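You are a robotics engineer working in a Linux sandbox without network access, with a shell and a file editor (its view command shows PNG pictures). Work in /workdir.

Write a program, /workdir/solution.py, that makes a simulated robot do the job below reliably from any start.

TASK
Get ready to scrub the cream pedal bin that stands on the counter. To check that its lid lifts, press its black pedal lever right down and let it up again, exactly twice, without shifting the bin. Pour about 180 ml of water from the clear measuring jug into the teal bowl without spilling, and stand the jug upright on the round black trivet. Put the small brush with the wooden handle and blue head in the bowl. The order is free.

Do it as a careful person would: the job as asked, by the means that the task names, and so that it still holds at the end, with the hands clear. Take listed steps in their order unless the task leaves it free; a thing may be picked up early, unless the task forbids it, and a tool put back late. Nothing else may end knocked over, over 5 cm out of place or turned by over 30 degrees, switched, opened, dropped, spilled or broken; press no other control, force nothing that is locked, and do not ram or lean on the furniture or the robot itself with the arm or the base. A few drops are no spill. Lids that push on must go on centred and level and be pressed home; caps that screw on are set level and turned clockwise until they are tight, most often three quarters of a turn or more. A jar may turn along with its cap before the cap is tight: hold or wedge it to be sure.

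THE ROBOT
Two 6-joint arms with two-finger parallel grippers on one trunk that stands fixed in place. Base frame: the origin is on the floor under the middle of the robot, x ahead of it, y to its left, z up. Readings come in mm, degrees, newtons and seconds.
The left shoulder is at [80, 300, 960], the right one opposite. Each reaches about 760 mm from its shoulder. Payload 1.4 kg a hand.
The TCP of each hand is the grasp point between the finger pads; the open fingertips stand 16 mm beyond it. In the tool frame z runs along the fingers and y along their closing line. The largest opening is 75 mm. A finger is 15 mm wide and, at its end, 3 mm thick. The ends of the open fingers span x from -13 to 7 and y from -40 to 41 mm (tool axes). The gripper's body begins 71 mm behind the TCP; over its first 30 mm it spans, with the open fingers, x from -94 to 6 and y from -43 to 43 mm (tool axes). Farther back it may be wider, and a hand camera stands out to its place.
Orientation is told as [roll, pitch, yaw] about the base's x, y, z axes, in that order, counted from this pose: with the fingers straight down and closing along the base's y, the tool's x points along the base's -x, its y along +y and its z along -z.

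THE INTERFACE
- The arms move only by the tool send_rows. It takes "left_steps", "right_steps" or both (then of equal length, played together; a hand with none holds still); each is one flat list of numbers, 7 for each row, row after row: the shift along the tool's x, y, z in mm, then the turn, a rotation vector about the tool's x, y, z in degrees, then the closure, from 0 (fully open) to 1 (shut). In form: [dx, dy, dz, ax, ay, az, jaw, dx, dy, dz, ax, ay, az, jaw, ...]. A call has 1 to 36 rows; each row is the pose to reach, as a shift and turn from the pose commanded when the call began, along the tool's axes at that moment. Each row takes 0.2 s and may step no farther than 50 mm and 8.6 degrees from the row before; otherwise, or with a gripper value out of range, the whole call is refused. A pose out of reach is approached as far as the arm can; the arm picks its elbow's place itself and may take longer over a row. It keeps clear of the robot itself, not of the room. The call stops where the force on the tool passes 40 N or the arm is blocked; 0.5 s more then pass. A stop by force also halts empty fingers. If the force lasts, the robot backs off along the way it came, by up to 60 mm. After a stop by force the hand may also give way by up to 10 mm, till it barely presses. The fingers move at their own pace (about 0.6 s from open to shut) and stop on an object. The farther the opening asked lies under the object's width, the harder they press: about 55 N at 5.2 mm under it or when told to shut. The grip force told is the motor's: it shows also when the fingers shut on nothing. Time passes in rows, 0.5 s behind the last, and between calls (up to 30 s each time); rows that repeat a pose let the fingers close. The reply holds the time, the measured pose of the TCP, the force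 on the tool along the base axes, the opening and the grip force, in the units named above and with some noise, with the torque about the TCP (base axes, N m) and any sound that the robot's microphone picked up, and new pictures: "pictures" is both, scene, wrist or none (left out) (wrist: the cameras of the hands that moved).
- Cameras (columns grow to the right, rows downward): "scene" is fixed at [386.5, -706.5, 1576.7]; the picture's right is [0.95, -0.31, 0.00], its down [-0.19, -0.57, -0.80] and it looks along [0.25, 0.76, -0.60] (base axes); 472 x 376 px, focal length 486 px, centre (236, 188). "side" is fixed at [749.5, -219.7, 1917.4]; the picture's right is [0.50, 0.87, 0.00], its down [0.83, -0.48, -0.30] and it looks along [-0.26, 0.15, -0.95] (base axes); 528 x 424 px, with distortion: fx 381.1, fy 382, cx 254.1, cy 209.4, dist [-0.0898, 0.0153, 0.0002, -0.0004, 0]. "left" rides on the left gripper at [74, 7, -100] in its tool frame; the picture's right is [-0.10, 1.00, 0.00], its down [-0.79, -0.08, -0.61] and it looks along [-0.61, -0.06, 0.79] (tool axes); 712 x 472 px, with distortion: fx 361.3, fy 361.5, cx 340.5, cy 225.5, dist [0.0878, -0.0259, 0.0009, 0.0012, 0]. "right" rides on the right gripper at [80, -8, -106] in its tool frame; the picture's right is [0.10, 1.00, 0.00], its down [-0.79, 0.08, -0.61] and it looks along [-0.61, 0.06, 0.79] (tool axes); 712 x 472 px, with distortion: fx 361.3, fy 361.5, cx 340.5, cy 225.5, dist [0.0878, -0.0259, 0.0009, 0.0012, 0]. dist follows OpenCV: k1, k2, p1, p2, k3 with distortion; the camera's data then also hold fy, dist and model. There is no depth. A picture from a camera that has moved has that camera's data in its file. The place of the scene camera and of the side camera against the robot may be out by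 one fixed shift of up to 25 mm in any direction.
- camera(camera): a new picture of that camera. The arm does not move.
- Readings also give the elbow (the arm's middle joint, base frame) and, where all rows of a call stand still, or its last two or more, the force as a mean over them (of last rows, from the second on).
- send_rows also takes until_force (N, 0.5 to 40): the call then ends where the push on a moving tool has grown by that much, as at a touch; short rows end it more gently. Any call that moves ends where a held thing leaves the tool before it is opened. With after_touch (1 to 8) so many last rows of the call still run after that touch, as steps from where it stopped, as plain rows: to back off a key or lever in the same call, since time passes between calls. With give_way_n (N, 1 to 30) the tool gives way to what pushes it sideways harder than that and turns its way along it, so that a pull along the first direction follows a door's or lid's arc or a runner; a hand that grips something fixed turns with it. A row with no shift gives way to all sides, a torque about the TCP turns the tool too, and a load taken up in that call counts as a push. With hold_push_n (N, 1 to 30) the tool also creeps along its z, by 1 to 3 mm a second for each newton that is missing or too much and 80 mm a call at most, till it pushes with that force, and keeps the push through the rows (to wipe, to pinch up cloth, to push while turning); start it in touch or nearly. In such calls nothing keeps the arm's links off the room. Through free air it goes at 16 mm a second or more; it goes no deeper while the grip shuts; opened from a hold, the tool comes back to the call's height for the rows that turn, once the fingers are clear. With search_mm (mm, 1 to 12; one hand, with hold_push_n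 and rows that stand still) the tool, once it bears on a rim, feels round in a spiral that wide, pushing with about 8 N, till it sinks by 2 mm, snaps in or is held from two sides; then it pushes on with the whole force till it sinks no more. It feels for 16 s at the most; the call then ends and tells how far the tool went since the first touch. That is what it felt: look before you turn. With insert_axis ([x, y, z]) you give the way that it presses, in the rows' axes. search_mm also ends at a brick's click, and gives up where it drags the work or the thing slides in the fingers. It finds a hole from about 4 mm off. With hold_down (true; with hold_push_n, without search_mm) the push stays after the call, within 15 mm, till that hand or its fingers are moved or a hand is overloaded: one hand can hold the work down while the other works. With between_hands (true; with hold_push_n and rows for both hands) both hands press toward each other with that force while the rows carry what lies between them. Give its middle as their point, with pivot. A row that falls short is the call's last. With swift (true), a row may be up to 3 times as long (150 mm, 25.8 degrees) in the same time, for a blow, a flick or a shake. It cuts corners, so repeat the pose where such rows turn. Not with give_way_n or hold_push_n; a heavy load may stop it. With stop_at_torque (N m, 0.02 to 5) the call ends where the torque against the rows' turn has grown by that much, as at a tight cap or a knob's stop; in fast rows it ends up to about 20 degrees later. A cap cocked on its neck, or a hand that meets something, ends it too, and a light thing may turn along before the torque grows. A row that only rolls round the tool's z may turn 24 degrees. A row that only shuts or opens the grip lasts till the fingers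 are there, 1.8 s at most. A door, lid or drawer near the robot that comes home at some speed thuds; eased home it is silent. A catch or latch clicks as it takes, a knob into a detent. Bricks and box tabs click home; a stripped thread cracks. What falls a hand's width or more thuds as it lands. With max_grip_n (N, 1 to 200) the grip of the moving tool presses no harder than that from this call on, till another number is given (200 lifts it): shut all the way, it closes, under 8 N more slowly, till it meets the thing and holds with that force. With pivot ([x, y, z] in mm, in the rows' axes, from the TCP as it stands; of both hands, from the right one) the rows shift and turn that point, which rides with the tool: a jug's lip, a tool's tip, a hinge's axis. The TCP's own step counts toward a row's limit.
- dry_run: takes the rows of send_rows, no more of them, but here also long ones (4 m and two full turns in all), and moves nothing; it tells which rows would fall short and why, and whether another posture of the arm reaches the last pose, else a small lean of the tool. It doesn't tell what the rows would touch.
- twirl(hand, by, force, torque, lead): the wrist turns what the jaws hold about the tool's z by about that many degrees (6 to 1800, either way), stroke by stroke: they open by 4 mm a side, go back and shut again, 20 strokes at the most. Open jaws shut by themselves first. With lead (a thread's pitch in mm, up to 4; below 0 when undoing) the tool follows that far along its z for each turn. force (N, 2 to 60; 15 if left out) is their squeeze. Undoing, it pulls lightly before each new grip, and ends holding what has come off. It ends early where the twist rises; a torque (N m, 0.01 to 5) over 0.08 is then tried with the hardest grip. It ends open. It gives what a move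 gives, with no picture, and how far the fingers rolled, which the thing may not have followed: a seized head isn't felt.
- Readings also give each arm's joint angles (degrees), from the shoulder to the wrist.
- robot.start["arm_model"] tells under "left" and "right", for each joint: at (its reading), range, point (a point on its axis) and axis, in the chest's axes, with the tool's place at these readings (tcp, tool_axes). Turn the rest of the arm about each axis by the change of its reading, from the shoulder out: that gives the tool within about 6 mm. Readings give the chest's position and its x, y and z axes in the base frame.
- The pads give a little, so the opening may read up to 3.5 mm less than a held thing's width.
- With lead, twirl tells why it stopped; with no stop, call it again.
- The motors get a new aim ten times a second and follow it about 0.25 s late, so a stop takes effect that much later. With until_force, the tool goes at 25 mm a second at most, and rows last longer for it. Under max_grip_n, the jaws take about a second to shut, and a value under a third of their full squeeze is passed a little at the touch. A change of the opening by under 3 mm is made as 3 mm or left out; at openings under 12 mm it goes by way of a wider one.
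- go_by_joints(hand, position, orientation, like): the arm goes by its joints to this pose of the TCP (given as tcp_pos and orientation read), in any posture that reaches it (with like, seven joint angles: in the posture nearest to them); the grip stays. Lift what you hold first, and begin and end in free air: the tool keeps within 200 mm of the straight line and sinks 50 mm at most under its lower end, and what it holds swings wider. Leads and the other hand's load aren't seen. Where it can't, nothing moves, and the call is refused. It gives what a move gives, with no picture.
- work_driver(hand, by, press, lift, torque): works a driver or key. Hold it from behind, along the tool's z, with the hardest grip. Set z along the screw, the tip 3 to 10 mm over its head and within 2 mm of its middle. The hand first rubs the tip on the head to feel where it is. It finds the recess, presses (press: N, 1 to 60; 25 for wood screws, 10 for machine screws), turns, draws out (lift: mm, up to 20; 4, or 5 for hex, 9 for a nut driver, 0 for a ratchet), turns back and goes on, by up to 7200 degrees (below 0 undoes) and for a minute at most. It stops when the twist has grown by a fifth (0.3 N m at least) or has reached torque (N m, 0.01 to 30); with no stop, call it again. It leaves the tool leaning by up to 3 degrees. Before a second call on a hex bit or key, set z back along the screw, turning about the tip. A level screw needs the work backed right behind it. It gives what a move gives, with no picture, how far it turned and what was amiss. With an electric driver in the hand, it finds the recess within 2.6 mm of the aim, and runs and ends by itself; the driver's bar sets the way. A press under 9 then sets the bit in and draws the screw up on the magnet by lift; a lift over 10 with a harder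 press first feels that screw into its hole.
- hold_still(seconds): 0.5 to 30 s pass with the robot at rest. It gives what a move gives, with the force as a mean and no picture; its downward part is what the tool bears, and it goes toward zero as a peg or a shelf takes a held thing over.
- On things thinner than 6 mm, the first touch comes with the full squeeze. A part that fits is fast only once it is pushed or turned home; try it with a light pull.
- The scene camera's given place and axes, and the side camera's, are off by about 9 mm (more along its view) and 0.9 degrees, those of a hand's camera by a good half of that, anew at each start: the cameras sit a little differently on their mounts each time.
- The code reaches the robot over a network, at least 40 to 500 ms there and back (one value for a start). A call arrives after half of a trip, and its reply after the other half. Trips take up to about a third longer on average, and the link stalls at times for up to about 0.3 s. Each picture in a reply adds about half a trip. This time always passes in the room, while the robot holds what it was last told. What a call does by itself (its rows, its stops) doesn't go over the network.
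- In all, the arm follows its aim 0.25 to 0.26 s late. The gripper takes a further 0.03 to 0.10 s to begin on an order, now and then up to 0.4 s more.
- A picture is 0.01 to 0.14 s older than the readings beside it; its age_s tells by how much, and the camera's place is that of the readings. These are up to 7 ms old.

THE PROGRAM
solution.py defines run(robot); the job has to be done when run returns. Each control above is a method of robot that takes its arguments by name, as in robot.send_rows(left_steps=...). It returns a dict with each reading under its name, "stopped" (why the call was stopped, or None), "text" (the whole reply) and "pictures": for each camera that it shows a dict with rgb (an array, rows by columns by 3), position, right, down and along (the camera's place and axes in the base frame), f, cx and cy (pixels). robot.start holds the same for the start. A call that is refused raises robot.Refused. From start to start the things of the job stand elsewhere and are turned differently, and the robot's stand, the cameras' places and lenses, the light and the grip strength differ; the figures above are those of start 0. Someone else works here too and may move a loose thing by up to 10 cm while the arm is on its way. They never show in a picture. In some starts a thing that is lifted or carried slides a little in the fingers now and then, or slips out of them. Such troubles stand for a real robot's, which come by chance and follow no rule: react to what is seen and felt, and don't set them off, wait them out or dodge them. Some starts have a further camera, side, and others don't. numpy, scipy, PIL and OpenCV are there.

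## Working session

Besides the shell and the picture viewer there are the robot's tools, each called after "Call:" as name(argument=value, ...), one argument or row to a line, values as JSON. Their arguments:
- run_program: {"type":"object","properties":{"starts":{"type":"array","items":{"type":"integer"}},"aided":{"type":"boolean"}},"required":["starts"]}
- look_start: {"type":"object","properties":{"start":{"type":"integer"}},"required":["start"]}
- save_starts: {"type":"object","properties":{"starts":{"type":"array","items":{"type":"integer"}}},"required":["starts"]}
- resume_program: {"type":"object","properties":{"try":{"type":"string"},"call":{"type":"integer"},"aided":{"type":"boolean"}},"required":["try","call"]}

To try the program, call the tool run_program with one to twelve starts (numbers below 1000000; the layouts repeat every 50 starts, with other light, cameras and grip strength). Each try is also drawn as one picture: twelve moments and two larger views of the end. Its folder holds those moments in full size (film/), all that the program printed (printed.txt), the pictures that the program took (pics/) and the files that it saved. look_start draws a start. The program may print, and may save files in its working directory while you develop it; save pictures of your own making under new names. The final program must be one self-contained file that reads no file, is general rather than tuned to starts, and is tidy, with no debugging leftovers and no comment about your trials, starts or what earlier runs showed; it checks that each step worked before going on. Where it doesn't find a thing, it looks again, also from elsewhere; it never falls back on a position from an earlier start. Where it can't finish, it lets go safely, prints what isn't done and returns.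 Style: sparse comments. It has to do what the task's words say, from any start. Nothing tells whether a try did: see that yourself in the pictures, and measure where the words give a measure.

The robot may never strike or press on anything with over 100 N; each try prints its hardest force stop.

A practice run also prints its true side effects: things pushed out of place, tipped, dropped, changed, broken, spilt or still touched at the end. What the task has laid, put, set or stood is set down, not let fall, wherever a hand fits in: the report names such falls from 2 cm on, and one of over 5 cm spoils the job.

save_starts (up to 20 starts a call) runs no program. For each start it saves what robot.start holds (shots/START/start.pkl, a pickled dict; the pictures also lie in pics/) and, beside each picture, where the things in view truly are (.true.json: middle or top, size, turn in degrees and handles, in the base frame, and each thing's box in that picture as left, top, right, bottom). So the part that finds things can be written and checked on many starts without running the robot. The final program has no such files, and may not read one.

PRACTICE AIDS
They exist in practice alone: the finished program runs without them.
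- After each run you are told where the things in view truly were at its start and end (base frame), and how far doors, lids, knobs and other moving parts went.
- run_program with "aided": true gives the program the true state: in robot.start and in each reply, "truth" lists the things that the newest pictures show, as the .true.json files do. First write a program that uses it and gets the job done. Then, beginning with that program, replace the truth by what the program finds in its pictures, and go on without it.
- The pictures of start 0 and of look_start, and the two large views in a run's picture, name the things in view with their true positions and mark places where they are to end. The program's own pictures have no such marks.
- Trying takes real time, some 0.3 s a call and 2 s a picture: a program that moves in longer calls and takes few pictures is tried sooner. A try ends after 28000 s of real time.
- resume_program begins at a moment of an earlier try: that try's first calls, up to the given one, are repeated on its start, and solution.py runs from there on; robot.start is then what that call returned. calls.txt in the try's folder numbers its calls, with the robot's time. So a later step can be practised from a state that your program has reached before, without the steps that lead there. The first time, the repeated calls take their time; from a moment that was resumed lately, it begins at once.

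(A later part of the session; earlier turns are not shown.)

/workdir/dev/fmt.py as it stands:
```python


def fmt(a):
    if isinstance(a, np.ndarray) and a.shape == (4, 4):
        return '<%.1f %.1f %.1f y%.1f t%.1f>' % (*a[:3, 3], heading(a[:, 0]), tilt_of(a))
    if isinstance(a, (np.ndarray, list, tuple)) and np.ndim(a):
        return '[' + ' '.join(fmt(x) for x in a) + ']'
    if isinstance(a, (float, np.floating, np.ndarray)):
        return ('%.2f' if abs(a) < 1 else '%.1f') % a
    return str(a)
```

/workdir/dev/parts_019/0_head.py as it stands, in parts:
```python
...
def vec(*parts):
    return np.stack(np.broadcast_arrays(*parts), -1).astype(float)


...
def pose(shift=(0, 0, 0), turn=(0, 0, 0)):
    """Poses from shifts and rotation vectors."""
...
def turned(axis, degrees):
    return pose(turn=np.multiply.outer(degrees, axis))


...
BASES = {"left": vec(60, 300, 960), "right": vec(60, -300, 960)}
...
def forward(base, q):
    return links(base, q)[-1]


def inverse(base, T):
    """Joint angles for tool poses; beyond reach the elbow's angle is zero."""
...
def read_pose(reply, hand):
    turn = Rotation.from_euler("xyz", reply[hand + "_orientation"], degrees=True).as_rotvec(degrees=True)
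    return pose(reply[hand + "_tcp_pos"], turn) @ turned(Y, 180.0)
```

```bash
cd /workdir; cat dev/parts/1_view.py dev/parts/2_shapes.py; cat dev/spy.py dev/build.sh dev/s.sh dev/n.sh
```

```text
# ---------------------------------------------------------------- pictures

# The open right hand as its own camera sees it, in the tool frame; the left is its mirror image.
HAND_OUTLINE = (
    [(-24.3, -58.3, -68.1), (3.8, -61.8, -68.1), (5.9, -60.4, -62.5), (5.7, -60.4, -51), (7, -58.6, -47.4),
     (6.6, -44.2, -12), (6.3, -39.6, 15.7), (4.7, -37.4, 16.6), (-5.5, -37.4, 16.7), (-19.1, -37.5, 1.9),
     (-41.1, -37.8, -33.4)],
    [(7.4, -24.5, -63.2), (7.6, -5.7, -63.3), (5.8, -3.2, -63.2), (3.2, -2, -63.2), (1.3, -2.3, -69.4)],
    [(0.6, -1.5, -69.7), (0.5, 18.8, -69.7)],
    [(-51.1, 37.6, -45.7), (-19.1, 37.5, 1.3), (-5.5, 37.4, 16.7), (4.7, 37.5, 16.6), (6.2, 39.5, 15.7),
     (6.7, 44.1, -12), (7.8, 60.2, -54), (8.1, 60, -62), (-36, 59.9, -62.1)])
FINGER = np.array([(6, 0, 17), (-6, 0, 17), (7, 2, 16), (8, 23, -50), (8, 24, -70), (8, 0, -70), (-19, 0, 2),
                   (-67, 0, -70), (-67, 23, -70)], float)
PALM = grid((-90, 8), (-62, 62), (-125, -63))


def sample(image, pixels):
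    flat = np.clip(pixels, -9, 9999).reshape(-1, pixels.shape[-2], 2).astype(np.float32)
    return cv2.remap(image, flat, None, cv2.INTER_LINEAR).reshape(pixels.shape[:-1] + image.shape[2:])


def line(corners, step=4.0):
    """Points along a line through the corners, each with a second point that gives its direction."""
    corners = np.asarray(corners, float)
    run = np.r_[0, np.cumsum(norm(np.diff(corners, axis=0), axis=1))]
    count = max(1, round(run[-1] / step))
    at = (np.arange(count) + 0.5) * run[-1] / count + vec(0, 0.1)[:, None]
    return vec(*(np.interp(at, run, part) for part in corners.T))


def lines(*parts):
    return np.concatenate(parts, -2)


def placed(T, outline):
    return np.stack([carry(T, points) for points in outline])


class View:
    """A picture with its camera's pose T."""

    def __init__(self, picture):
        self.rgb = np.ascontiguousarray(picture["rgb"], np.uint8)
        self.focal = vec(picture["f"], picture.get("fy", picture["f"]))
        self.centre = vec(picture["cx"], picture["cy"])
        self.dist = np.array(picture.get("dist", np.zeros(5)), float)
        axes = Rotation.from_matrix(vec(picture["right"], picture["down"], picture["along"]))
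        self.T = pose(picture["position"], axes.as_rotvec(degrees=True))
        self.free = np.ones(self.rgb.shape[:2], np.float32)
        self.blurred = {}

    @property
    def eye(self):
        return self.T[:3, 3]

    def project(self, points, T=None):
        p = carry(inv(self.T if T is None else T), points)
        depth = np.maximum(p[..., 2], 1.0)
        x, y = p[..., 0] / depth, p[..., 1] / depth
        k1, k2, p1, p2, k3 = self.dist
        r = np.minimum(x * x + y * y, 2.0)
        gain = 1 + r * (k1 + r * (k2 + r * k3)) + np.clip(2 * (p1 * y + p2 * x), -0.1, 0.1)
        return vec(x * gain + p2 * r, y * gain + p1 * r) * self.focal + self.centre

    def rays(self, pixels):
        flat = ((pixels - self.centre) / self.focal).reshape(-1, 1, 2)
        flat = cv2.undistortPointsIter(flat, np.eye(3), self.dist, None, None, (3, 20, 1e-7))[:, 0]
        return vec(flat[:, 0], flat[:, 1], 1)

    def hide(self, points, T=None):
        """Leave out what lies behind the hull of these points."""
        hull = cv2.convexHull(np.clip(self.project(points, T), -4000, 4000).round().astype(np.int32))
        cv2.fillConvexPoly(self.free, hull, 0)
        cv2.polylines(self.free, [hull], True, 0, 7)

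    @cached_property
    def features(self):
        grey = cv2.cvtColor(self.rgb, cv2.COLOR_RGB2GRAY)
        grey = (255 * (grey / max(grey.max(), 1)) ** 0.7).astype(np.uint8)
        sift = cv2.SIFT_create(2000, contrastThreshold=0.012)
        keys, marks = sift.detectAndCompute(grey, self.free.astype(np.uint8))
        if len(keys) < 2:
            return np.ones((2, 3)), np.zeros((2, 128), np.float32)
        return self.rays(np.array([key.pt for key in keys])), np.sqrt(marks / marks.sum(1, keepdims=True))

    @cached_property
    def edges(self):
        """Edge directions as doubled angles, so that speckle cancels; faint edges count like strong ones."""
        image = cv2.GaussianBlur(np.sqrt(self.rgb + np.float32(10)), (0, 0), 0.7)
        across, down = cv2.Scharr(image, -1, 1, 0), cv2.Scharr(image, -1, 0, 1)
        power = (across ** 2 + down ** 2).sum(2)
        scale = power + cv2.GaussianBlur(power, (0, 0), 3) + 3 * np.percentile(power, 20) + 0.1
        return np.dstack([(down ** 2 - across ** 2).sum(2) / scale, -2 * (across * down).sum(2) / scale])

    @cached_property
    def redness(self):
        """How far each pixel stands out in red from those around it."""
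        light = np.log(cv2.GaussianBlur(self.rgb + np.float32(10), (0, 0), 0.5))
        red = light[..., 0] - light[..., 1]
        red -= cv2.GaussianBlur(red, (0, 0), 5)
        return red / np.sqrt(red ** 2 + cv2.GaussianBlur(red ** 2, (0, 0), 4) + 0.02 ** 2)

    @cached_property
    def tints(self):
        light = np.log(cv2.GaussianBlur(self.rgb, (0, 0), 1.2) + np.float32(6))
        tints = light[..., ::2] - light[..., 1:2]
        return np.dstack([tints - np.median(tints, (0, 1)), light[..., 1] - np.percentile(light[..., 1], 90)])

    def softened(self, name, blur):
        if (name, blur) not in self.blurred:
            self.blurred[name, blur] = cv2.GaussianBlur(np.float32(getattr(self, name).T * self.free.T).T, (0, 0), blur)
        return self.blurred[name, blur]

    # Each test tells for each point how well it fits, up to 1, and whether it is in the picture.

    def resembles(self, points, tint):
        """A tint is the logarithm of red over green, blue over green and brightness."""
        pixels = self.project(points)
        off, shown = (sample(self.tints, pixels) - tint) / vec(0.22, 0.2, 0.8), sample(self.free, pixels)
        return np.exp(-0.5 * (off ** 2).sum(-1)) * shown, shown

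    def printed(self, points, blur):
        pixels = self.project(points)
        return sample(self.softened("redness", blur), pixels), sample(self.free, pixels)

    def follows(self, outline, blur):
        pixels, ahead = self.project(outline)
        (x, y), edge = np.moveaxis(unit(ahead - pixels), -1, 0), sample(self.softened("edges", blur), pixels)
        return edge[..., 0] * (x * x - y * y) + edge[..., 1] * 2 * x * y, sample(self.free, pixels)


def matches(a, b, most=120):
    """The rays of two views toward the same spots."""
    (rays_a, marks_a), (rays_b, marks_b) = a.features, b.features
    likeness = marks_a @ marks_b.T
    index, partner = np.arange(len(likeness)), likeness.argmax(1)
    first, mutual = likeness[index, partner], likeness.max(0)[partner]
    likeness[index, partner] = 0
    good = (first == mutual) & (1 - first < 0.65 * (1 - likeness.max(1)))
    pairs = np.stack([rays_a[good], rays_b[partner[good]]], 1)
    if len(pairs) < 20:
        return pairs[:0]
    _, fits = cv2.findEssentialMat(pairs[:, 0, :2].copy(), pairs[:, 1, :2].copy(), np.eye(3), cv2.RANSAC, 0.999, 0.003)
    if fits is None or fits.sum() < 15:
        return pairs[:0]
    return np.random.default_rng(0).permutation(pairs[fits[:, 0] > 0])[:most]


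class Ties:
    """Spots seen in pairs of views."""

    def __init__(self, views, pairs):
        found = [matches(views[a], views[b]) for a, b in pairs]
        self.rays = np.concatenate(found)
        self.views = np.repeat(pairs, [len(rays) for rays in found], axis=0)
        self.on_counter = np.zeros(len(self.rays), bool)

    def sights(self, cameras):
        T = cameras[self.views.T]
        return (*unit(np.einsum("knij,nkj->kni", T[..., :3, :3], self.rays)), *T[..., :3, 3])

    def errors(self, cameras):
        """In about pixels: how far the rays pass each other, and how far they meet off the counter."""
        a, b, eye_a, eye_b = self.sights(cameras)
        normal_a, normal_b = np.cross(eye_b - eye_a, a), np.cross(eye_b - eye_a, b)
        passing = (normal_a * b).sum(1) / np.sqrt((normal_a ** 2 + normal_b ** 2).sum(1) + 1)
        spot = eye_a + a * ((COUNTER - eye_a[:, 2]) / np.minimum(a[:, 2], -0.01))[:, None]
        height = (np.cross(unit(spot - eye_b), b) * unit(normal_b)).sum(1)
        return 500 * np.r_[passing, 0.7 * height[self.on_counter]]

    def find_counter(self, cameras, doubt=24):
        """Mark the spots that lie in one nearly level plane at about the counter's height."""
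        a, b, eye_a, eye_b = self.sights(cameras)
        normal = np.cross(b, np.cross(a, b))
        depth = ((eye_b - eye_a) * normal).sum(1) / ((a * normal).sum(1) + 1e-9)
        x, y, z = (eye_a + a * depth[:, None]).T
        slack = 0.7 + abs(depth * a[:, 2]) / (500 * norm(normal, axis=1) + 1)

        def within(plane):
            height, along, across = plane.T[..., None]
            return (abs(z - height - along * (x - np.median(x)) - across * (y - np.median(y))) < slack) & (a[:, 2] < -0.12)

        planes = grid(*(np.arange(-n, n + 1) for n in (doubt, doubt // 2, doubt // 4))) / vec(1, 400, 400) + COUNTER * X
        self.on_counter = within(peaks(lambda plane: within(plane).mean(1), planes, 1, 1)[0])


def fit_mount(hand, views, mount):
    """The camera's true pose on the hand, from the outline of the open fingers."""
    side = 1 if hand == "right" else -1
    outline = (lines(*map(line, HAND_OUTLINE)) * vec(1, side, 1))[::side]
    mean = np.log(np.mean([view.rgb for view in views], (0, 3)) + 15).astype(np.float32)

    def contrast(x, image, reach):
        here, ahead = (views[0].project(points, mount @ pose(x[:, :3], x[:, 3:])) for points in outline)
        out = reach * unit(ahead - here)[..., ::-1] * vec(1, -1)
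        outer, inner = sample(image, here + out), sample(image, here - out)
        steps = np.where(np.minimum(outer, inner) < 2.7, 0.4, np.tanh(1.5 * (outer - inner)))
        return steps.mean(1) - 0.003 * (x[:, 3:] ** 2).sum(1)

    rough = cv2.GaussianBlur(mean, (0, 0), 4)
    trials = grid(np.arange(-15, 16, 3), np.arange(-15, 16, 3), np.arange(-32, 33, 4), 0, 0, 0)
    x = peaks(lambda x: contrast(x, rough, 7), trials, 1, 1)[0]
    for reach in (4, 1):
        image = cv2.GaussianBlur(mean, (0, 0), 0.7 * reach)
        x, score = climb(lambda x: contrast(x, image, reach), x, (0.4 * reach, 0.4 * reach, 0.6 * reach, 0.3, 0.3, 0.3), 20)
    return mount @ pose(x[:3], x[3:]) if score > 0.15 else mount

# ------------------------------------------------------------------ things

def ring(radius, height, count=48, start=0.0, span=360.0):
    """A level circle or arc as an outline; the arguments may be arrays."""
    radius, height, start = (np.asarray(v)[..., None] for v in np.broadcast_arrays(radius, height, start))
    angles = start + span * (np.arange(count) + 0.5) / count
    return np.stack([vec(radius * cos(a), radius * sin(a), height) for a in (angles, angles + 0.1)])


def flanks(profile, eye):
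    """The two sides of a round body, given by an outline of (radius, height), as seen from eye."""
    (r, z), (r2, z2) = np.moveaxis(profile, -1, 1)
    eye = eye[..., None, :]
    half = np.degrees(np.arccos(np.clip((r + (r2 - r) / (z2 - z) * (eye[..., 2] - z)) / norm(eye[..., :2], axis=-1), -1, 1)))
    return lines(*(np.stack([vec(r * cos(a), r * sin(a), z), vec(r2 * cos(a), r2 * sin(a), z2)])
                   for a in (heading(eye) + half, heading(eye) - half)))


def tube(core, radii, eye):
    """The two sides of a bar around the outline core, as seen from eye."""
    here, ahead = core
    out = radii * unit(radii * np.cross(ahead - here, here - eye[..., None, :]))
    return lines(np.stack([here + out, ahead + out]), np.stack([here - out, ahead - out]))


def lettering(text, left, right, middle, height):
    """Points (across, up) on the strokes of a text that fills a box."""
    row, column = np.nonzero(cv2.putText(np.zeros((20, 80), np.uint8), text, (2, 15), cv2.FONT_HERSHEY_SIMPLEX, 0.45, 1))
    return vec(np.interp(column, (column.min(), column.max()), (left, right)),
               middle + height * np.interp(row, (row.min(), row.max()), (0.5, -0.5)))[::2]


def slide(change):
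    """The part of a change in the tool frame that shut fingers allow."""
    return pose(change[:3, 3] * (1 - Y), turn_of(change) * Y)


def best_fit(fits):
    return max(fits, key=lambda fit: fit[1])


def balls(points, radius):
    return np.concatenate([points, np.full(points.shape[:-1] + (1,), radius)], -1)


def carry_balls(T, local):
    centres = carry(T, local[:, :3])
    return vec(*np.moveaxis(centres, -1, 0), local[:, 3])


class Thing:
    """Something with the pose T, its origin on the counter when it stands there.

    It is found by the edges and tints of its round body, then turned to fit its details and prints.
    Its solids are upright cylinders (x, y, radius, height) that cover it. A good view
    shows its marks from about the distance and elevation that vantage gives.
    """
    turns = turned(Z, np.arange(0, 360, 4))
    doubt = vec(2, 2, 0.2, 0, 0, 1.5)
    enough = 0.24
    drag = 1.0  # how much holding it raises the joints' friction
    prints = []

    def __init__(self):
        self.T, self.views, self.floor = None, [], COUNTER
        self.lost = False

    @property
    def place(self):
        return self.T[:3, 3]

    def shift(self, A, B):
        return norm(carry(A, self.marks) - carry(B, self.marks), axis=1).max()

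    def details(self, eye):
        return []

    def tints(self, eye, detailed):
        return []

    def seat(self, grasp):
        """How it settles in the fingers of a hand with the pose grasp."""
        return pose()

    def evidence(self, views, T, blur, detailed=True):
        """The weighted support in the views for each part, where the thing has the poses T."""
        support = seen = 0
        for view in views:
            eye = carry(inv(T), view.eye)
            parts = [(view.follows, placed(T, outline), blur) for outline in self.body(eye)]
            parts += [(view.resembles, carry(T, points), tint) for points, tint in self.tints(eye, detailed)]
            if detailed:
                parts += [(view.follows, placed(T, outline), blur) for outline in self.details(eye)]
                parts += [(view.printed, carry(T, points), blur) for points in self.prints]
            fits, shown = zip(*(test(*arguments) for test, *arguments in parts))
            support = support + vec(*(part.mean(-1) for part in fits))
            seen = seen + vec(*(part.mean(-1) for part in shown))
        return self.weights[:len(parts)] * support / (seen + 0.1 * len(views))

    def refine(self, views, T, doubt=None, about=None):
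        """The best pose near T and its score; doubt tells the likely shifts and turns in the frame about."""
        about, x = T if about is None else about, np.zeros(6)

        def moved(x):
            return about @ pose(x[..., :3], x[..., 3:]) @ inv(about) @ T

        for blur in (2.0, 0.7):
            spread = blur * (self.doubt if doubt is None else doubt) + 1e-6
            x, score = climb(lambda y: self.evidence(views, moved(y), blur).mean(-1)
                             - 0.0005 * (((y - x) / spread) ** 2).sum(1), x, spread, 9, 72)
        return moved(x), score

    def search(self, views, places):
        """The best pose over the places (x, y) and its score."""
        def body_fit(x):
            return self.evidence(views, standing(*x.T, 0, self.floor), 3.0, False).mean(-1)

        def best_turned(T, blur):
            turned_round = T @ self.turns
            return self.refine(views, turned_round[self.evidence(views, turned_round, blur).mean(-1).argmax()])

        spots = [climb(body_fit, place, (4, 4), 3, 40)[0] for place in peaks(body_fit, places, 3, 25)]
        found = best_fit(best_turned(standing(*spot, 0, self.floor), 2.0) for spot in spots)
        fits = [found, best_turned(found[0], 1.2)]
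        return best_fit(fits if self.T is None else fits + [self.refine(views, self.T)])

    def in_hand(self, view, hand, first_hold, hold):
        """Its new hold if the view from the hand shows clearly that it has slid, else None."""
        grip = pose(inv(first_hold)[:3, 3])

        def slid(x):
            return hand @ first_hold @ grip @ pose(x[..., :3], x[..., 3:]) @ inv(grip)

        def fit(T):
            return self.refine([view], T, vec(0.5, 0.2, 0.5, 0.4, 0.5, 0.2), hand)

        slides = peaks(lambda x: self.evidence([view], slid(x), 1.5).mean(1), self.slides, 6, 2.5)
        T, score = best_fit(fit(slid(x)) for x in slides)
        note("hold", self.name, T, score, fit(hand @ hold)[1], (inv(hand @ first_hold @ grip) @ T @ grip)[:3, 3], turn_of(inv(hand @ first_hold) @ T))
        if score < max(0.25, fit(hand @ hold)[1] + 0.08):
            return None
        return slide(inv(hand) @ T @ inv(first_hold)) @ first_hold


class Vessel(Thing):
    """Its inside has RADII and holds ML up to HEIGHTS."""

    def water(self, views):
        """The ml that it holds by its waterline, or None."""
        heights = np.arange(self.HEIGHTS[0] + 8, self.HEIGHTS[-1] - 12, 0.1)
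        waterlines = ring(np.interp(heights, self.HEIGHTS, self.RADII), heights, 90)
        support, seen = 0 * heights, 0.1
        for view in views:
            T, score = self.refine([view], self.T, self.doubt / 2)
            if score > 0.8 * self.enough:
                in_sight = self.in_sight(waterlines[0], carry(inv(T), view.eye))
                fit, shown = (np.array(view.follows(placed(T, waterlines), 0.7)) * in_sight).mean(2)
                support, seen = support + fit, seen + shown
        support = support / seen
        note("water", self.name, np.interp(heights[support.argmax()], self.HEIGHTS, self.ML), heights[support.argmax()], support.max(), support[abs(heights - heights[support.argmax()]) > 4].max(), np.max(seen))
        return np.interp(heights[support.argmax()], self.HEIGHTS, self.ML) if support.max() > 0.24 else None

    def in_sight(self, points, eye):
        return True


class Bowl(Vessel):
    name = "bowl"
    turns = turned(Z, [0])
    doubt = vec(2, 2, 0.5, 0, 0, 0)
    weights = vec(1, 1, 0.4, 0.4)
    solids = [(0, 0, 79, 67)]
    marks = np.r_[ring(77, 66, 8)[0], ring(45, 50, 6)[0]]
    vantage = (250, 36)
    OUTSIDE = line([(62.8, 28), (67.9, 36), (71.7, 44), (74.4, 52), (76.6, 59)])
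    HEIGHTS = (8, 10, 14, 20, 28, 34, 44, 58, 66)
    RADII = (22, 31, 40, 49, 57.5, 62, 67.7, 72.7, 75.3)
    ML = (5, 15, 38, 80, 165, 238, 373, 590, 730)

    def body(self, eye):
        return [tube(ring(77.4, 65.5), 1.1, eye), flanks(self.OUTSIDE, eye)]

    def tints(self, eye, detailed):
        return [(ring(74, 52, 7, heading(eye) - 60, 120)[0], (-0.53, 0.18, -0.4)),
                (ring(72, 56, 7, heading(eye) + 120, 120)[0], (-0.15, -0.13, 0))]

    def in_sight(self, points, eye):
        at_rim = points + (eye - points) * (66 - points[..., 2:]) / (eye[2] - points[..., 2:])
        return norm(at_rim[..., :2], axis=-1) < 71

    def gaps(self, cover):
        """How far balls lie from the overhanging wall."""
        x, y, z = np.moveaxis(cover[..., :3] - self.place, -1, 0)
        return np.hypot(x, y) - np.interp(z, (0, 12, 28, 44, 67), (35, 48, 63, 72, 79)) - cover[..., 3]


class Jug(Vessel):
    """Its x axis runs from the handle to the spout."""
    name = "jug"
    weights = vec(1.2, 1.2, 1.2, 1.4, 0.6, 2.6, -1.3)
    widths = (5, 14)
    drag = 1.5
    enough = 0.22
    slides = grid(0, np.arange(-4, 4.5, 1.3), np.arange(-27, 1, 1.2), np.arange(-7.5, 8, 1.5), 0, 0)
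    LIP = vec(72, 0, 145)
    solids = [(0, 0, 60, 145), (55, 0, 18, 145), (-72, 0, 13, 139), (-91, 0, 13, 139)]
    marks = np.r_[grid((-50, 0, 50), 0, (5, 40, 140)), grid(-96, 0, (35, 65, 95, 130))]
    skin = balls(np.vstack([marks, LIP] + [ring(48 + z / 12, z, 16, -11.25)[0] for z in np.linspace(0, 145, 7)]), 1)
    vantage = (280, 20)
    OUTSIDE = line([(48.5, 6), (59.4, 138)], 8)
    HANDLE = line([(-61, 0, 133), *((-76 - 20 * sin(a), 0, 113 + 20 * cos(a)) for a in range(0, 91, 15)), (-96, 0, 34)], 6)
    HANDLE_END = line([(4.8 * cos(a) - 96, 0, 34.5 - 4.5 * sin(a)) for a in range(20, 161, 20)], 1.5)
    # The red scale above the water, and the bare wall beside it, as (heading, height).
    SCALE = np.vstack([grid(np.linspace(69.5, 86.2, 9), (66.5, 94.5, 120.5)),
                       grid(np.linspace(69.5, 78.5, 5), (51.7, 80.8, 107.7)),
                       lettering("500", 89.9, 102.3, 66.5, 5.5), lettering("750", 89.9, 102.3, 94.5, 5.5),
                       lettering("1000", 91, 103.7, 120.5, 3.9), lettering("ml", 106.7, 111.7, 120.5, 3.9)])
    BARE = grid((55, 58, 61, 64, 116, 119, 122, 125), (65, 68, 93, 96, 119.5, 121.5))
    prints = [vec(*(48 + z / 12) * (cos(around), sin(around)), z) for around, z in (SCALE.T, BARE.T)]
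    HEIGHTS, ML = vec(2, 36, 66.5, 94.5, 120.5, 145), np.arange(6) * 250
    RADII = 46.5 + HEIGHTS / 12
    INSIDE = np.array([p for p in grid(*[np.arange(-55, 60, 10)] * 2, np.arange(7, 145, 10)) if norm(p[:2]) < 46.5 + p[2] / 12])

    def __init__(self):
        super().__init__()
        self.ml = None

    def body(self, eye):
        return [flanks(self.OUTSIDE, eye), ring(59.6, 144.8, 24, heading(eye)), ring(47.7, 3, 12, heading(eye) - 75, 150)]

    def details(self, eye):
        return [tube(self.HANDLE, vec(5, 10, 5), eye), self.HANDLE_END]

    def seat(self, grasp):
        """The squeeze turns the handle a little toward the hand, and the weight dips the spout."""
        handle, side = grasp[:3, 3] * (1 - Y), np.sign(grasp[1, 3])
        return pose(handle, (0, 2.0, 1.2 + 2.4 * side)) @ pose(0.5 * X - 3 * side * Y - handle)

    def weight(self, T):
        """In newtons, with where it acts."""
        ml = np.minimum(self.ml, np.interp(tilt_of(T), TILTS, KEPT))[..., None]
        cells = carry(T, self.INSIDE)
        wet = 0.0098 * (cells[..., 2].argsort().argsort() < ml)[..., None]
        newtons = 1.5 + wet.sum(-2)
        return newtons, (1.5 * carry(T, (-6, 0, 65)) + (wet * cells).sum(-2)) / newtons


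# The ml that stay in the jug at each tilt.
TILTS = (0, 40, 55, 63, 67, 70, 73, 76, 79, 82, 85, 90)
KEPT = (1200, 720, 410, 250, 184, 139, 101, 70, 43, 21, 5, 0)


class Trivet(Thing):
    name = "trivet"
    turns = turned(Z, np.arange(0, 180, 4))
    weights = vec(4, -2.5, 0.8, 2.5, -2.5)  # the ring is single, and the bars end at it
    enough = 0.3
    TOP = COUNTER + 18
    solids = [(0, 0, 90, 18)]
    marks = np.r_[ring(84, 19, 10)[0], ring(35, 19, 4)[0]]
    vantage = (300, 36)
    BAR_ENDS = [lines(*(line([(side * max(r * r - y * y, 0) ** 0.5, y, 14.5) for r in radii], 11)
                        for y in range(-60, 61, 20) for side in (1, -1))) for radii in ((58, 77), (84, 104))]

    def body(self, eye):
        return [tube(ring(84, 14.5, 24), 4.2, eye), lines(ring(68, 14.5, 24), ring(103, 14.5, 24))]

    def details(self, eye):
        return [tube(bars, 3.6, eye) for bars in self.BAR_ENDS]

    def tints(self, eye, detailed):
        return [(ring(84, 17, 12)[0], (0.12, -0.06, -1))]


class Brush(Thing):
    """Its origin lies in the head, and its x axis points away from the handle."""
    name = "brush"
    turns = np.concatenate([turned(Z, np.arange(0, 360, 3)) @ pose(shift * X) for shift in (-9, 0, 9, 18)])
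    doubt = vec(2, 2, 0.2, 0, 0, 1.2)
    weights = vec(0.4, 0.4, 1, 1)
    widths = (11, 23)
    slides = grid(np.arange(-8, 13, 4), 0, (-6, -3, 0), 0, np.arange(-6, 28, 1.5), 0)
    TIP = vec(27, 0, 0)
    solids = [(x, 0, 22 if x > -40 else 14, 12) for x in range(-168, 20, 20)]
    marks = grid(np.linspace(-175, 20, 14), 0, 12)
    skin = balls(np.r_[grid(np.arange(-175, -30, 12), 0, 6), grid((-25, 0, 22), (-13, 13), 6)], 6)
    vantage = (250, 40)
    CORE = line([(x, side * y, 5.5) for side in (1, -1) for x, y in
                 [(-40, 6), (-75, 3.4), (-105, 2.8), (-140, 3.1), (-168, 4), (-171.7, 3), (-174.7, 1)][::side]], 5)
    HOLE_AND_NECK = lines(ring(3.9, 10.1, 10) - 168.8 * X, line(vec(-30.5, (-10, -4, 4, 10), (9.7, 10.5, 10.5, 9.7)), 2))

    def body(self, eye):
        return []

    def details(self, eye):
        return [np.split(tube(self.CORE, 4.9, eye), 2, -2)[1], self.HOLE_AND_NECK]

    def tints(self, eye, detailed):
        blue, wood = (-0.05, 0.32, -0.9), (0.3, -0.36, -0.3)
        if not detailed:
            return [(ring(11, 9, 6)[0], blue)]
        return [(grid((-25, -10, 5, 20), (-12, 12), 9), blue), (grid(np.arange(-170, -30, 19), (-4, 4), 8), wood)]

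    def weight(self, T):
        return 0.25, carry(T, (-70, 0, 5))


class Bin(Thing):
    """Its x axis points away from the pedal."""
    name = "bin"
    turns = turned(Z, np.arange(-80, 81, 2))
    enough = 0.26
    doubt = vec(2, 2, 0.2, 0, 0, 0.7)
    weights = vec(1, 1, 0.4, 1)
    PEDAL = vec(-150, 0, 44)
    solids = [(0, 0, 130, 350)] + [(-150, y, 27, 44) for y in (-26, 0, 26)]
    marks = np.r_[grid((-170, -130), (-45, 0, 45), 44), ring(123, 30, 6, 110, 140)[0], grid(-40, (-118, 118), 90)]
    vantage = (330, 25)
    WALL = line([(122.3, 40), (122.3, 240)], 20)
    TREAD = line([(-160, 46.5, 42), (-139, 46.5, 42), (-131, 43, 42), (-127.5, 35, 42),
                  (-127.5, -35, 42), (-131, -43, 42), (-139, -46.5, 42), (-160, -46.5, 42)], 5)

    def body(self, eye):
        return [flanks(self.WALL, eye), ring(122.3, 26, 16, heading(eye) - 65, 130)]

    def details(self, eye):
        return [self.TREAD]

    def tints(self, eye, detailed):
        return [(ring(122.3, 65, 8, heading(eye) - 60, 120)[0], (-0.05, -0.02, 0))]


# ---- dev only
import pickle, time, traceback
VIEWS = []; LOG = []; TAG = ['']
NAMES = {'jug': 'measuring jug', 'bowl': 'teal bowl', 'brush': 'pastry brush', 'trivet': 'trivet', 'bin': 'pedal bin'}
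def true_of(name):
    for x in (LOG[-1][2].get('truth') or []) if LOG else []:
        if x['name'] == NAMES[name] and 'centre' in x:
            c, yaw = np.array(x['centre']), x['yaw']
            if name == 'jug' and x['tilt'] < 10: yaw = wrap(yaw + 180); c = c + vec(16.5 * cos(yaw), 16.5 * sin(yaw), -72)
            if name == 'brush': c = c + 74 * vec(cos(yaw) * cos(x['tilt']), sin(yaw) * cos(x['tilt']), -sin(x['tilt'])) - 5.5 * Z
            return 'TRUE<%.0f %.0f %.0f y%.0f t%.0f>' % (*c, yaw, x['tilt'])
    return ''
def note(*a):
    if a[0] == 'STEP': TAG[0] = a[1].split()[0]
    t = true_of(a[1]) if len(a) > 1 and isinstance(a[1], str) and a[1] in NAMES and a[0] not in ('look_at', 'water') else ''
    with open('notes.txt', 'a') as f: print('%d/%d' % (len(LOG), len(VIEWS) - 1), *map(fmt, a), t, file=f)
def pedal(arm):
    return [x.get('now') for x in LOG[-1][2].get('truth') or [] if x['name'] == 'pedal']
_picture = Arm.picture
def _pic(self):
    v = _picture(self); v.tag = TAG[0]; v.n = len(LOG); v.truth = LOG[-1][2].get('truth'); v.hold = self.hold; v.mount = self.mount; VIEWS.append(v); return v
Arm.picture = _pic
_play = Arm.play
def _pl(self, way, push=0.0):
    try: _play(self, way, push)
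    finally: LOG[-1][1].update(hand=self.hand, aim=self.aim, q=self.q, trim=self.trim, sense=self.sense, base=self.base, held=self.held and self.held.name, hold=self.hold)
Arm.play = _pl
class Spy:
    def __init__(s, robot): s.r = robot; s.start = robot.start; s.Refused = robot.Refused
    def __getattr__(s, n):
        def f(**kw):
            r = getattr(s.r, n)(**kw); LOG.append((n, {k: v for k, v in kw.items() if 'steps' not in k}, {k: v for k, v in r.items() if k != 'pictures'}))
            if r.get('sound'): note('SOUND', r['sound'])
            if r.get('stopped'): note('STOPPED', r['stopped'])
            return r
        return f
_run = run
def run(robot):
    t = time.process_time()
    try: _run(Spy(robot))
    finally:
        pickle.dump(([dict({k: x for k, x in v.__dict__.items() if k not in ('arm', 'blurred', 'edges', 'features', 'free', 'tints', 'redness')}, hand=v.arm.hand, free=v.free > 0) for v in VIEWS], LOG), open('views.pkl', 'wb'))
        note('cpu', round(time.process_time() - t), 'time', LOG[-1][2].get('t'))
cd /workdir/dev; cat parts/*.py $1 fmt.py spy.py > ../solution.py; python -c "import sys; sys.path.insert(0,'..'); sys.dont_write_bytecode=True; import solution"
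# short summary of runs
for r in "$@"; do echo "== $r"; grep -E "TROUBLE|STOPPED|SLID|SOUND|REFUSED|water |tilt jug <|gripped|put |in bowl|cpu" /workdir/runs/$r/notes.txt | sed -E 's/tilt jug <[^>]* (t[0-9.]*)> <[^>]* (t[0-9.]*)>/tilt \1 \2/; s/(put [a-z]*) <[^>]*>/\1/; s/in bowl brush <[^>]*>/inbowl/' | cut -c1-130; cat /workdir/runs/$r/printed.txt; 
python - <<P
import re
d={}
for l in open('/workdir/runs/$r/notes.txt'):
    m=re.match(r'\S+ (survey|find|confirm|hold) (\w+) <.*?> (\S+)',l)
    if m: d.setdefault(m[2],[]).append(m[1][0]+m[3][1:])
print('; '.join(k+' '+' '.join(v) for k,v in d.items()))
P
done
# n.sh run [extra grep -v patterns]
r=$1; shift; p="relocate|route|look_at|survey|calibrate|approach"; for x in "$@"; do p="$p|$x"; done
grep -vE "$p" /workdir/runs/$r/notes.txt | cut -c1-160
```

```bash
cd /workdir; ls runs | tail -20; ls dev/e*.py; for r in runs/02[2-6]*; do echo == $r; head -c 1500 $r/notes.txt; done 2>/dev/null | cut -c1-150 | head -90
```

```text
016_start8
017_start8
018_start8
019_start17
019_start24
019_start26
019_start5
020_start102
020_start26
020_start29
020_start55
021_start103
021_start26
021_start58
021_start77
022_start26
023_start26
024_start26
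025_start26
026_start26
dev/e1.py
dev/e2.py
dev/e3.py
dev/e4.py
dev/e5.py
dev/e6.py
dev/e7.py
dev/e8.py
dev/e9.py
dev/ed.py
== runs/022_start26
== runs/023_start26
1/-1 STOPPED stopped in row 6 (right hand): the arm was blocked; the commanded pose is now the measured one 
1/-1 -8 [-6.6 -4.3 -29.4] 
1/-1 cpu 0 time 202.7 
== runs/024_start26
0/-1 1 47.5 7.9 [-0.97 -2.1 -4.6 0.85 2.1] moved 0.1 
0/-1 2 60.9 9.7 [-2.6 -1.1 -5.7 1.4 2.3] BLOCKED 
0/-1 A blocked 
0/-1 A blocked 
0/-1 A blocked 
0/-1 A blocked 
0/-1 6 63.2 10.1 [-2.3 -1.7 -5.8 1.5 2.6] moved 0.4 
0/-1 A blocked 
0/-1 1 55.5 8.9 [-1.8 -1.8 -5.0 1.00 2.3] moved 0.3 
0/-1 2 66.7 9.9 [-3.3 -1.1 -5.2 1.5 2.2] BLOCKED 
0/-1 A blocked 
0/-1 6 53.2 8.6 [-1.9 -1.4 -5.1 0.79 2.2] moved 0.1 
0/-1 1 66.6 10.5 [-2.5 -1.8 -6.0 1.1 2.5] BLOCKED 
0/-1 A blocked 
0/-1 A blocked 
0/-1 A blocked 
0/-1 1 61.9 9.8 [-2.0 -2.1 -5.4 1.5 2.1] moved 0.2 
0/-1 A blocked 
0/-1 A blocked 
0/-1 A blocked 
0/-1 A blocked 
0/-1 2 76.0 11.3 [-3.4 -1.7 -6.0 1.2 2.2] BLOCKED 
0/-1 6 55.4 8.8 [-2.0 -1.7 -4.6 1.6 2.6] moved 0.4 
0/-1 A blocked 
0/-1 1 59.9 9.6 [-2.1 -1.7 -5.6 1.2 2.1] moved 0.4 
0/-1 A blocked 
0/-1 A blocked 
0/-1 A blocked 
0/-1 A blocked 
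0/-1 A blocked 
0/-1 A blocked 
0/-1 6 66.5 10.1 [-3.3 -0.97 -5.6 1.4 2.1] moved 0.4 
0/-1 1 57.8 9.6 [-1.6 -1.9 -5.8 1.2 2.2] moved 0.2 
0/-1 2 67.7 10.0 [-3.1 -1.4 -5.1 1.6 2.1] moved 0.6 
0/-1 6 54.2 8.8 [-1.7 -1.8 -5.0 1.4 2.0] BLOCKED 
0/-1 A blocked 
0/-1 A blocked 
0/-1 2 66.1 10.0 [-2.4 -2.2 -5.2 1.2 2.0] BLOCKED 
0/-1 A blocked 
0/-1 6 53.3 8.8 [-1.8 -1.4 -5.3 1.6 1.9] BLOCKED 
0/-1 A blocked 
0/-1 2 66.6 9.9 [-3.2 -1.1 -5.3 1.2 2.1] BLOCKED 
0/-1 A blocked 
0/-1 A blocked 
1/-1 hold_still 75.3 11.0 [-3.2 -2.1 -5.5 1.3 2.3] None None 
1/-1 cpu 0 time 336.2 
== runs/025_start26
1/-1 cpu 0 time 452.9 
== runs/026_start26
1/-1 cpu 0 time 439.4 
```

```bash
cd /workdir; grep -n -B3 -A3 "STOPPED" runs/020_start26/notes.txt | cut -c1-170; diff dev/parts_019/3_arm.py dev/parts/3_arm.py
```

```text
51-60/19 confirm jug <721.3 -54.6 914.8 y87.7 t0.0> 0.41 1.5 [0.35 0.23 0.39 0.27 -0.03 1.3] TRUE<730 -48 915 y90 t0>
52-60/19 approach jug <721.4 -54.6 914.9 y88.0 t0.0> TRUE<730 -48 915 y90 t0>
53-65/19 gripped jug 9.7 <-94.8 9.6 76.5 y88.1 t112.3> TRUE<730 -48 916 y90 t1>
54:66/19 STOPPED stopped in row 12 (right hand): the arm was blocked; the commanded pose is now the measured one 
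55-67/19 TROUBLE stopped in row 12 (right hand): the arm was blocked; the commanded pose is now the measured one 
56-69/19 STEP pouring 180 ml into the bowl 
57-69/19 look_at bowl left 1.0 10.0 28.0 1.1 17.0 
--
67-75/22 relocate left [0.08 0.11 0.06 -0.15 -0.11 0.02] 288 161 0.21 [0.83 0.33 -0.81] 
68-75/22 confirm bowl <624.1 123.6 913.8 y-0.0 t0.0> 0.38 2.2 [0.47 0.45 0.28 0.33] TRUE<630 130 949 y-90 t0>
69-75/22 route right 0 [-1.2 37.8] 2 
70:76/22 STOPPED stopped in row 11 (right hand): the arm was blocked; the commanded pose is now the measured one 
71-77/22 TROUBLE stopped in row 11 (right hand): the arm was blocked; the commanded pose is now the measured one 
72-79/22 STEP pouring 180 ml into the bowl 
73-79/22 look_at bowl left 1.0 -40.0 28.0 1.1 17.0 
--
84-85/25 confirm bowl <624.8 123.7 913.6 y-0.0 t0.0> 0.39 2.6 [0.48 0.48 0.28 0.34] TRUE<630 130 949 y-90 t0>
85-85/25 route right 0 [0.39 37.6] 2 
86-87/26 hold jug <666.1 -45.5 947.7 y110.1 t0.4> 0.31 0.31 [-0.19 -1.2 0.31] [-0.46 -0.10 0.34] TRUE<676 -41 944 y109 t1>
87:88/26 STOPPED stopped in row 4 (right hand): the arm was blocked; the commanded pose is now the measured one 
88-89/26 TROUBLE stopped in row 4 (right hand): the arm was blocked; the commanded pose is now the measured one 
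89-91/26 STEP pouring 180 ml into the bowl 
90-91/26 look_at bowl left 1.0 -20.0 28.0 1.1 17.0 
77a78,81
>     @property
>     def friction(self):
>         return FRICTION * (self.held.drag if self.held else 1)
> 
80c84
<         leads = []
---
>         orders, leads = self.orders(way, push), []
85,87c89,101
<             leads.append(self.trim + FRICTION * self.sense)
<         poses = list(forward(BASES[self.hand], self.orders(way, push) + leads))
<         poses = through([self.sent] + poses + poses[-1:], 48, 8.3)
---
>             leads.append(self.trim + self.friction * self.sense)
>         for part in np.array_split(np.arange(len(way)), -(-len(way) // 30)):
>             last = part[-1]
>             rows = (orders + leads)[[*part, last]]
>             if self.held:
>                 # A loaded arm trails so far that it counts as blocked, unless friction bears a share at the end.
>                 eased = orders[last] + 0.1 * (way[last] - self.offset - orders[last])
>                 rows = np.vstack([rows, *[rows[-1]] * 2, *[eased] * 3])
>             self.send(through([self.sent, *forward(BASES[self.hand], rows)], 48, 8.3))
>         if self.held and self.width < self.held.widths[0]:
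>             raise Trouble(f"the {self.held.name} slipped from the fingers")
> 
>     def send(self, poses):
97,98d110
<         if self.held and self.width < self.held.widths[0]:
<             raise Trouble(f"the {self.held.name} slipped from the fingers")
128,130c140,142
<             lead = FRICTION * self.sense + 0.8 * (self.aim - self.q)
<             self.sense = np.clip(lead / FRICTION, -1, 1)
<             self.trim = np.clip(self.trim + lead - FRICTION * self.sense, -2.5, 2.5)
---
>             lead = self.friction * self.sense + 0.8 * (self.aim - self.q)
>             self.sense = np.clip(lead / self.friction, -1, 1)
>             self.trim = np.clip(self.trim + lead - self.friction * self.sense, -2.5, 2.5)
```

```bash
cd /workdir; cat dev/e9.py; sed -n 84,92p runs/020_start26/calls.txt | cut -c1-200; tail -5 runs/026_start26/calls.txt | cut -c1-200; ls runs/026_start26; cat runs/026_start26/out.txt 2>/dev/null | head -20
```

```text
def run(robot):
    B = BASES["right"]; R = read_pose(robot.start, "right"); m0 = inverse(B, R); rnd = np.random.default_rng(1)
    S = [None]
    def sync(T):
        a = Rotation.from_matrix((T @ turned(Y, 180.0))[:3, :3]).as_euler("xyz", degrees=True)
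        r = robot.r.go_by_joints(hand="right", position=T[:3, 3].tolist(), orientation=a.tolist()); S[0] = T
        return r
    def send(P, jaw=None, **kw):
        st = inv(S[0]) @ P; rows = np.c_[st[:, :3, 3], turn_of(st), np.ones(len(P)) if jaw is None else jaw]; S[0] = P[-1]
        return robot.r.send_rows(right_steps=rows.ravel().tolist(), **kw)
    def err(r):
        T = read_pose(r, "right"); d = inv(T) @ S[0]
        return np.r_[norm(d[:3, 3]), norm(turn_of(d)), inverse(B, S[0]) - inverse(B, T)]
    mid = vec(0, -2.1, -1.25, -5.3, 1, 2); D = []
    lo, hi = m0, inverse(B, pose(30 * Z) @ R); at = lo
    sync(forward(B, m0 + mid))
    for ease, n in ((2.4, 1), (2.0, 1), (2.0, 3), (1.5, 1), (1.0, 1), (0.5, 1)):
        for k in range(12):
            to = (hi, hi, lo)[k % 3]
            if to is not at: sense = np.clip((to - at) / 0.4, -1, 1)
            Q = np.linspace(at, to, 5)[[1, 2, 3, 4, 4, 4]] + mid + 2 * FRICTION * sense
            r = send(forward(B, np.vstack([Q] + [to + mid - ease * FRICTION * np.sign(mid)] * n))); at = to
            D.append((ease, n, k % 3, bool(r["stopped"]), err(r), (read_pose(r, "right") - forward(B, to))[2, 3]))
            if r["stopped"]:
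                sync(forward(B, to + mid)); robot.r.hold_still(seconds=3)
    pickle.dump(D, open('d.pkl', 'wb')); robot.hold_still(seconds=0.5)
84 197.4 s send_rows
85 197.8 s camera
86 200.2 s send_rows
87 200.5 s camera
88 203.4 s send_rows
89 204.4 s go_by_joints
90 206.0 s send_rows
91 208.0 s send_rows
92 210.0 s send_rows
184 431.5 s hold_still
185 433.7 s send_rows
186 435.9 s send_rows
187 438.1 s send_rows
188 439.4 s hold_still
calls.txt
d.pkl
film
film.png
notes.txt
printed.txt
solution.py
views.pkl
```

```bash
cd /workdir; cat > dev/e10.py <<'E'

def run(robot):
    B = BASES["right"]; R = read_pose(robot.start, "right"); m0 = inverse(B, R)
    mid = vec(0, -2.1, -1.25, -5.3, 1, 2); t = [robot.start['t']]
    out = open('out.txt', 'w')
    def go(G, tag):
        T = forward(B, inverse(B, G) + mid)
        a = Rotation.from_matrix((T @ turned(Y, 180.0))[:3, :3]).as_euler("xyz", degrees=True)
        try:
            r = robot.r.go_by_joints(hand="right", position=T[:3, 3].tolist(), orientation=a.tolist())
        except robot.Refused as e:
            print(tag, 'REFUSED', e, file=out); return
        M = read_pose(r, "right")
        print(tag, 'dt %.2f' % (r['t'] - t[0]), (M - G)[:3, 3].round(1), (inverse(B, M) - inverse(B, G)).round(2), r['stopped'], r['right_width'], r['text'][:110].replace('\n', '|'), file=out); t[0] = r['t']
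    go(R, 'same'); go(R, 'same')
    G = R
    for d in (2, 2, 2, 5, 5, 5, 20, 20, 50):
        G = pose(d * Z) @ G; go(G, 'up%d' % d)
    for d in (1, 1, 1, 1, 1, 5, 5, 20, -35):
        G = G @ turned(Z, d); go(G, 'roll%d' % d)
    for d in (-20, -20, -20, -20, -10, -10, -10, -5, -5, -5, -5, -5, -5, -5, 5, 5, 5, 5):
        G = pose(d * Z) @ G; go(G, 'up%d' % d)
    out.close(); robot.hold_still(seconds=0.5)
E
sh dev/build.sh e10.py
```

```text
(no output)
```

Call:
resume_program(
  try="020_start26",
  call=86,
  aided=true,
)

```text
start 26: the program ran to its end; ended at 243 s after 39 calls; force stops 6, the hardest at 40 N; side effects: water jug is still touched; picture: runs/027_start26/film.png
truly, at the start (base frame, mm): pedal middle [570.0, 350.0, 954.0], turned to -0.0 degrees (shut 0.0, open 6.0); measuring jug middle [730.0, -65.0, 987.0], turned -90.0 degrees; teal bowl middle [630.0, 130.0, 949.0], turned -90.0 degrees; trivet top [544.0, -167.0, 933.0], turned -90.0 degrees; pastry brush middle [550.0, 52.0, 921.0], turned 0.0 degrees; trivet middle [544.0, -167.0, 924.0], turned -90.0 degrees; mushroom gills middle [563.0, -434.0, 940.0], turned -90.0 degrees; mushroom gills middle [571.0, -424.0, 940.0], turned -90.0 degrees; mushroom gills middle [562.0, -456.0, 940.0], turned -90.0 degrees; mushroom gills middle [590.0, -421.0, 940.0], turned -90.0 degrees; mushroom gills middle [566.0, -472.0, 940.0], turned -90.0 degrees; portobello mushroom middle [590.0, -450.0, 933.0], turned -90.0 degrees; mushroom gills middle [609.0, -424.0, 940.0], turned -90.0 degrees; mushroom stem middle [590.0, -450.0, 951.0], turned -90.0 degrees; mushroom gills middle [578.0, -478.0, 940.0], turned -90.0 degrees; mushroom gills middle [617.0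, -434.0, 940.0], turned -90.0 degrees
truly, at the end (base frame, mm): pedal middle [570.0, 350.0, 954.0], turned to -0.0 degrees (shut 0.0, open 6.0); measuring jug middle [682.0, -59.0, 989.0], turned -70.0 degrees; teal bowl middle [630.0, 130.0, 949.0], turned -90.0 degrees; trivet top [544.0, -167.0, 933.0], turned -90.0 degrees; pastry brush middle [550.0, 52.0, 921.0], turned 0.0 degrees; trivet middle [544.0, -167.0, 924.0], turned -90.0 degrees; bamboo cutting board middle [975.0, -70.0, 924.0], turned -90.0 degrees; mushroom gills middle [609.0, -424.0, 940.0], turned -90.0 degrees; mushroom gills middle [590.0, -421.0, 940.0], turned -90.0 degrees; mushroom gills middle [617.0, -434.0, 940.0], turned -90.0 degrees; mushroom gills middle [571.0, -424.0, 940.0], turned -90.0 degrees; mushroom gills middle [618.0, -456.0, 940.0], turned -90.0 degrees; mushroom stem middle [590.0, -450.0, 951.0], turned -90.0 degrees; mushroom gills middle [563.0, -434.0, 940.0], turned -90.0 degrees; portobello mushroom middle [590.0, -450.0, 933.0], turned -90.0 degrees; mushroom gills middle [614.0, -472.0, 940.0], turned -90.0 degrees
truly, parts that move: pedal turns from 0 (shut) to 6 (open) degrees: -0 at the start, -0 to -0 on the way, -0 at the end; pedal bin lid turns from 0 (shut) to 94 (open) degrees: -0 at the start, -0 to -0 on the way, -0 at the end
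```

```bash
cd /workdir; cut -c1-200 runs/027_start26/out.txt | awk 'NR<=2{print;next}{print substr($0,1,95)}'
```

```text
same dt 1.00 [-0.1  0.2 -0.6] [ 0.06 -0.02  0.19 -0.19 -0.1  -0.25] None 9.7 t: 201.2|left_tcp_pos: [419.4, 242.9, 1135.0]|left_orientation: [0.5, -41.7, -29.7]|left_ft_force: [1.5, -0.6,
same dt 1.00 [-0.1 -0.1 -0.6] [ 0.03 -0.04  0.23 -0.21 -0.07 -0.26] None 9.7 t: 202.2|left_tcp_pos: [419.4, 242.9, 1135.0]|left_orientation: [0.4, -41.7, -29.7]|left_ft_force: [0.5, -1.1,
up2 dt 1.00 [-0.1 -0.3 -2.5] [-0.03 -0.05  0.68 -0.66  0.08 -0.27] None 9.7 t: 203.2|left_tcp_p
up2 dt 1.00 [-0.4  0.  -4.9] [ 0.01 -0.05  1.13 -1.01  0.05 -0.27] None 9.7 t: 204.2|left_tcp_p
up2 dt 0.90 [-0.7  0.2 -5.8] [ 0.04 -0.02  1.11 -0.82  0.03 -0.24] None 9.7 t: 205.1|left_tcp_p
up5 dt 1.10 [-0.9  0.  -5.8] [ 0.02 -0.17  1.45 -1.11  0.05 -0.24] None 9.7 t: 206.2|left_tcp_p
up5 dt 1.00 [-0.3 -0.4 -2.7] [-0.01 -0.17  0.92 -0.8  -0.03 -0.21] None 9.7 t: 207.2|left_tcp_p
up5 dt 1.00 [-0.8 -0.5 -1.9] [-0.03 -0.32  0.99 -0.71  0.09 -0.25] None 9.7 t: 208.2|left_tcp_p
up20 dt 1.10 [-1.4 -1.2  8.6] [-0.05 -1.13  1.01 -1.16 -0.04 -0.23] None 9.7 t: 209.3|left_tcp_
up20 dt 1.10 [-1.7 -0.8  5.6] [-0.03 -1.06  1.26 -1.06  0.06 -0.24] None 9.7 t: 210.4|left_tcp_
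up50 dt 1.30 [-5.3 -1.5 10.7] [-0.02 -4.93  8.3  -5.49  0.1  -0.25] None 9.7 t: 211.7|left_tcp_
roll1 dt 1.00 [-4.5 -1.7  1.1] [ 0.01 -4.99  9.71 -5.58 -0.08 -0.57] None 9.7 t: 212.7|left_tcp
roll1 dt 1.10 [ -3.9  -1.2 -25.1] [ 0.05 -4.21 11.51 -4.46 -0.09 -0.68] None 9.7 t: 213.8|left_
roll1 dt 1.00 [ -9.9  -6.6 -87.2] [ 0.16 -1.73 13.87  0.56 -1.16 -3.19] stopped (right hand): t
roll1 dt 1.70 [ -8.8  -7.4 -59.3] [ 0.18 -1.66  9.53  1.43 -1.91 -2.02] stopped (right hand): t
roll1 dt 1.20 [ -14.7  -13.1 -123.6] [ 0.25  1.02 13.04  4.62 -3.09 -3.94] stopped (right hand)
roll5 dt 1.30 [ -10.4   -8.  -105.4] [ 0.36  0.52 11.79  3.31 -2.49 -2.92] stopped (right hand)
roll5 dt 1.30 [  -6.5   -7.8 -114.4] [ 0.24  1.25 12.31  2.5  -2.35 -2.73] stopped (right hand)
roll20 dt 1.10 [ 2.6 -0.4 -8.5] [ 0.18  0.24  0.96 -0.51 -0.9  -0.58] None 9.7 t: 221.4|left_tc
roll-35 dt 1.40 [-11.4  -9.6 -73.6] [-0.25 -2.01 11.93  1.66 -0.82 -1.82] stopped (right hand):
up-20 dt 1.10 [  2.3  -2.4 -11.6] [-0.17  1.04 -0.37  0.79 -0.23 -0.37] None 9.7 t: 223.9|left_
up-20 dt 1.10 [  3.4  -1.6 -11.3] [-0.11  1.65 -1.5   1.31 -0.28 -0.35] None 9.7 t: 225.0|left_
up-20 dt 1.10 [  2.   -2.1 -13.4] [-0.13  1.15 -0.29  0.8  -0.25 -0.35] None 9.7 t: 226.1|left_
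up-20 dt 1.10 [  1.7  -2.  -14.4] [-0.14  1.13 -0.02  0.56 -0.15 -0.39] None 9.7 t: 227.2|left_
up-10 dt 1.00 [  1.4  -2.2 -14. ] [-0.12  1.02  0.14  0.4  -0.27 -0.37] None 9.7 t: 228.2|left_
up-10 dt 1.00 [  1.3  -2.1 -13.8] [-0.11  1.12 -0.14  0.69 -0.27 -0.34] None 9.7 t: 229.2|left_
up-10 dt 1.00 [  1.1  -2.2 -13.2] [-0.15  1.05 -0.07  0.58 -0.15 -0.38] None 9.7 t: 230.2|left_
up-5 dt 1.00 [  1.2  -1.4 -10.9] [-0.06  0.96 -0.19  0.48 -0.24 -0.35] None 9.7 t: 231.2|left_t
up-5 dt 1.00 [  1.2  -2.4 -11. ] [-0.14  0.97 -0.26  0.65 -0.26 -0.35] None 9.7 t: 232.2|left_t
up-5 dt 1.00 [ 1.9 -1.7 -8.9] [-0.09  0.96 -0.37  0.33 -0.32 -0.27] None 9.7 t: 233.2|left_tcp_
up-5 dt 1.00 [ 2.8 -1.  -3.5] [-0.07  0.74 -0.49 -0.19 -0.25 -0.14] None 9.7 t: 234.2|left_tcp_
up-5 dt 1.00 [ 3.5 -0.4  1.1] [-0.13  0.57 -0.66 -0.52  0.1  -0.05] None 9.7 t: 235.2|left_tcp_
up-5 dt 1.00 [4.5 0.6 5.5] [-0.08  0.47 -0.87 -0.95  0.06  0.29] None 9.7 t: 236.2|left_tcp_pos
up-5 dt 1.10 [ 5.2  1.4 10.2] [-0.11  0.34 -1.23 -1.03  0.37  0.32] None 9.7 t: 237.3|left_tcp_
up5 dt 1.00 [5.2 0.9 5.5] [-0.13  0.47 -0.36 -2.02  0.3   0.34] None 9.7 t: 238.3|left_tcp_pos:
up5 dt 1.00 [3.9 0.8 0.3] [-0.15  0.45  0.5  -2.44  0.43  0.32] None 9.7 t: 239.3|left_tcp_pos:
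up5 dt 1.00 [ 2.   0.2 -5.5] [-0.14  0.48  0.84 -1.77  0.37  0.33] None 9.7 t: 240.3|left_tcp_p
up5 dt 1.00 [  0.3   0.2 -10.9] [-0.13  0.57  1.13 -1.19  0.5   0.27] None 9.7 t: 241.3|left_tc
```

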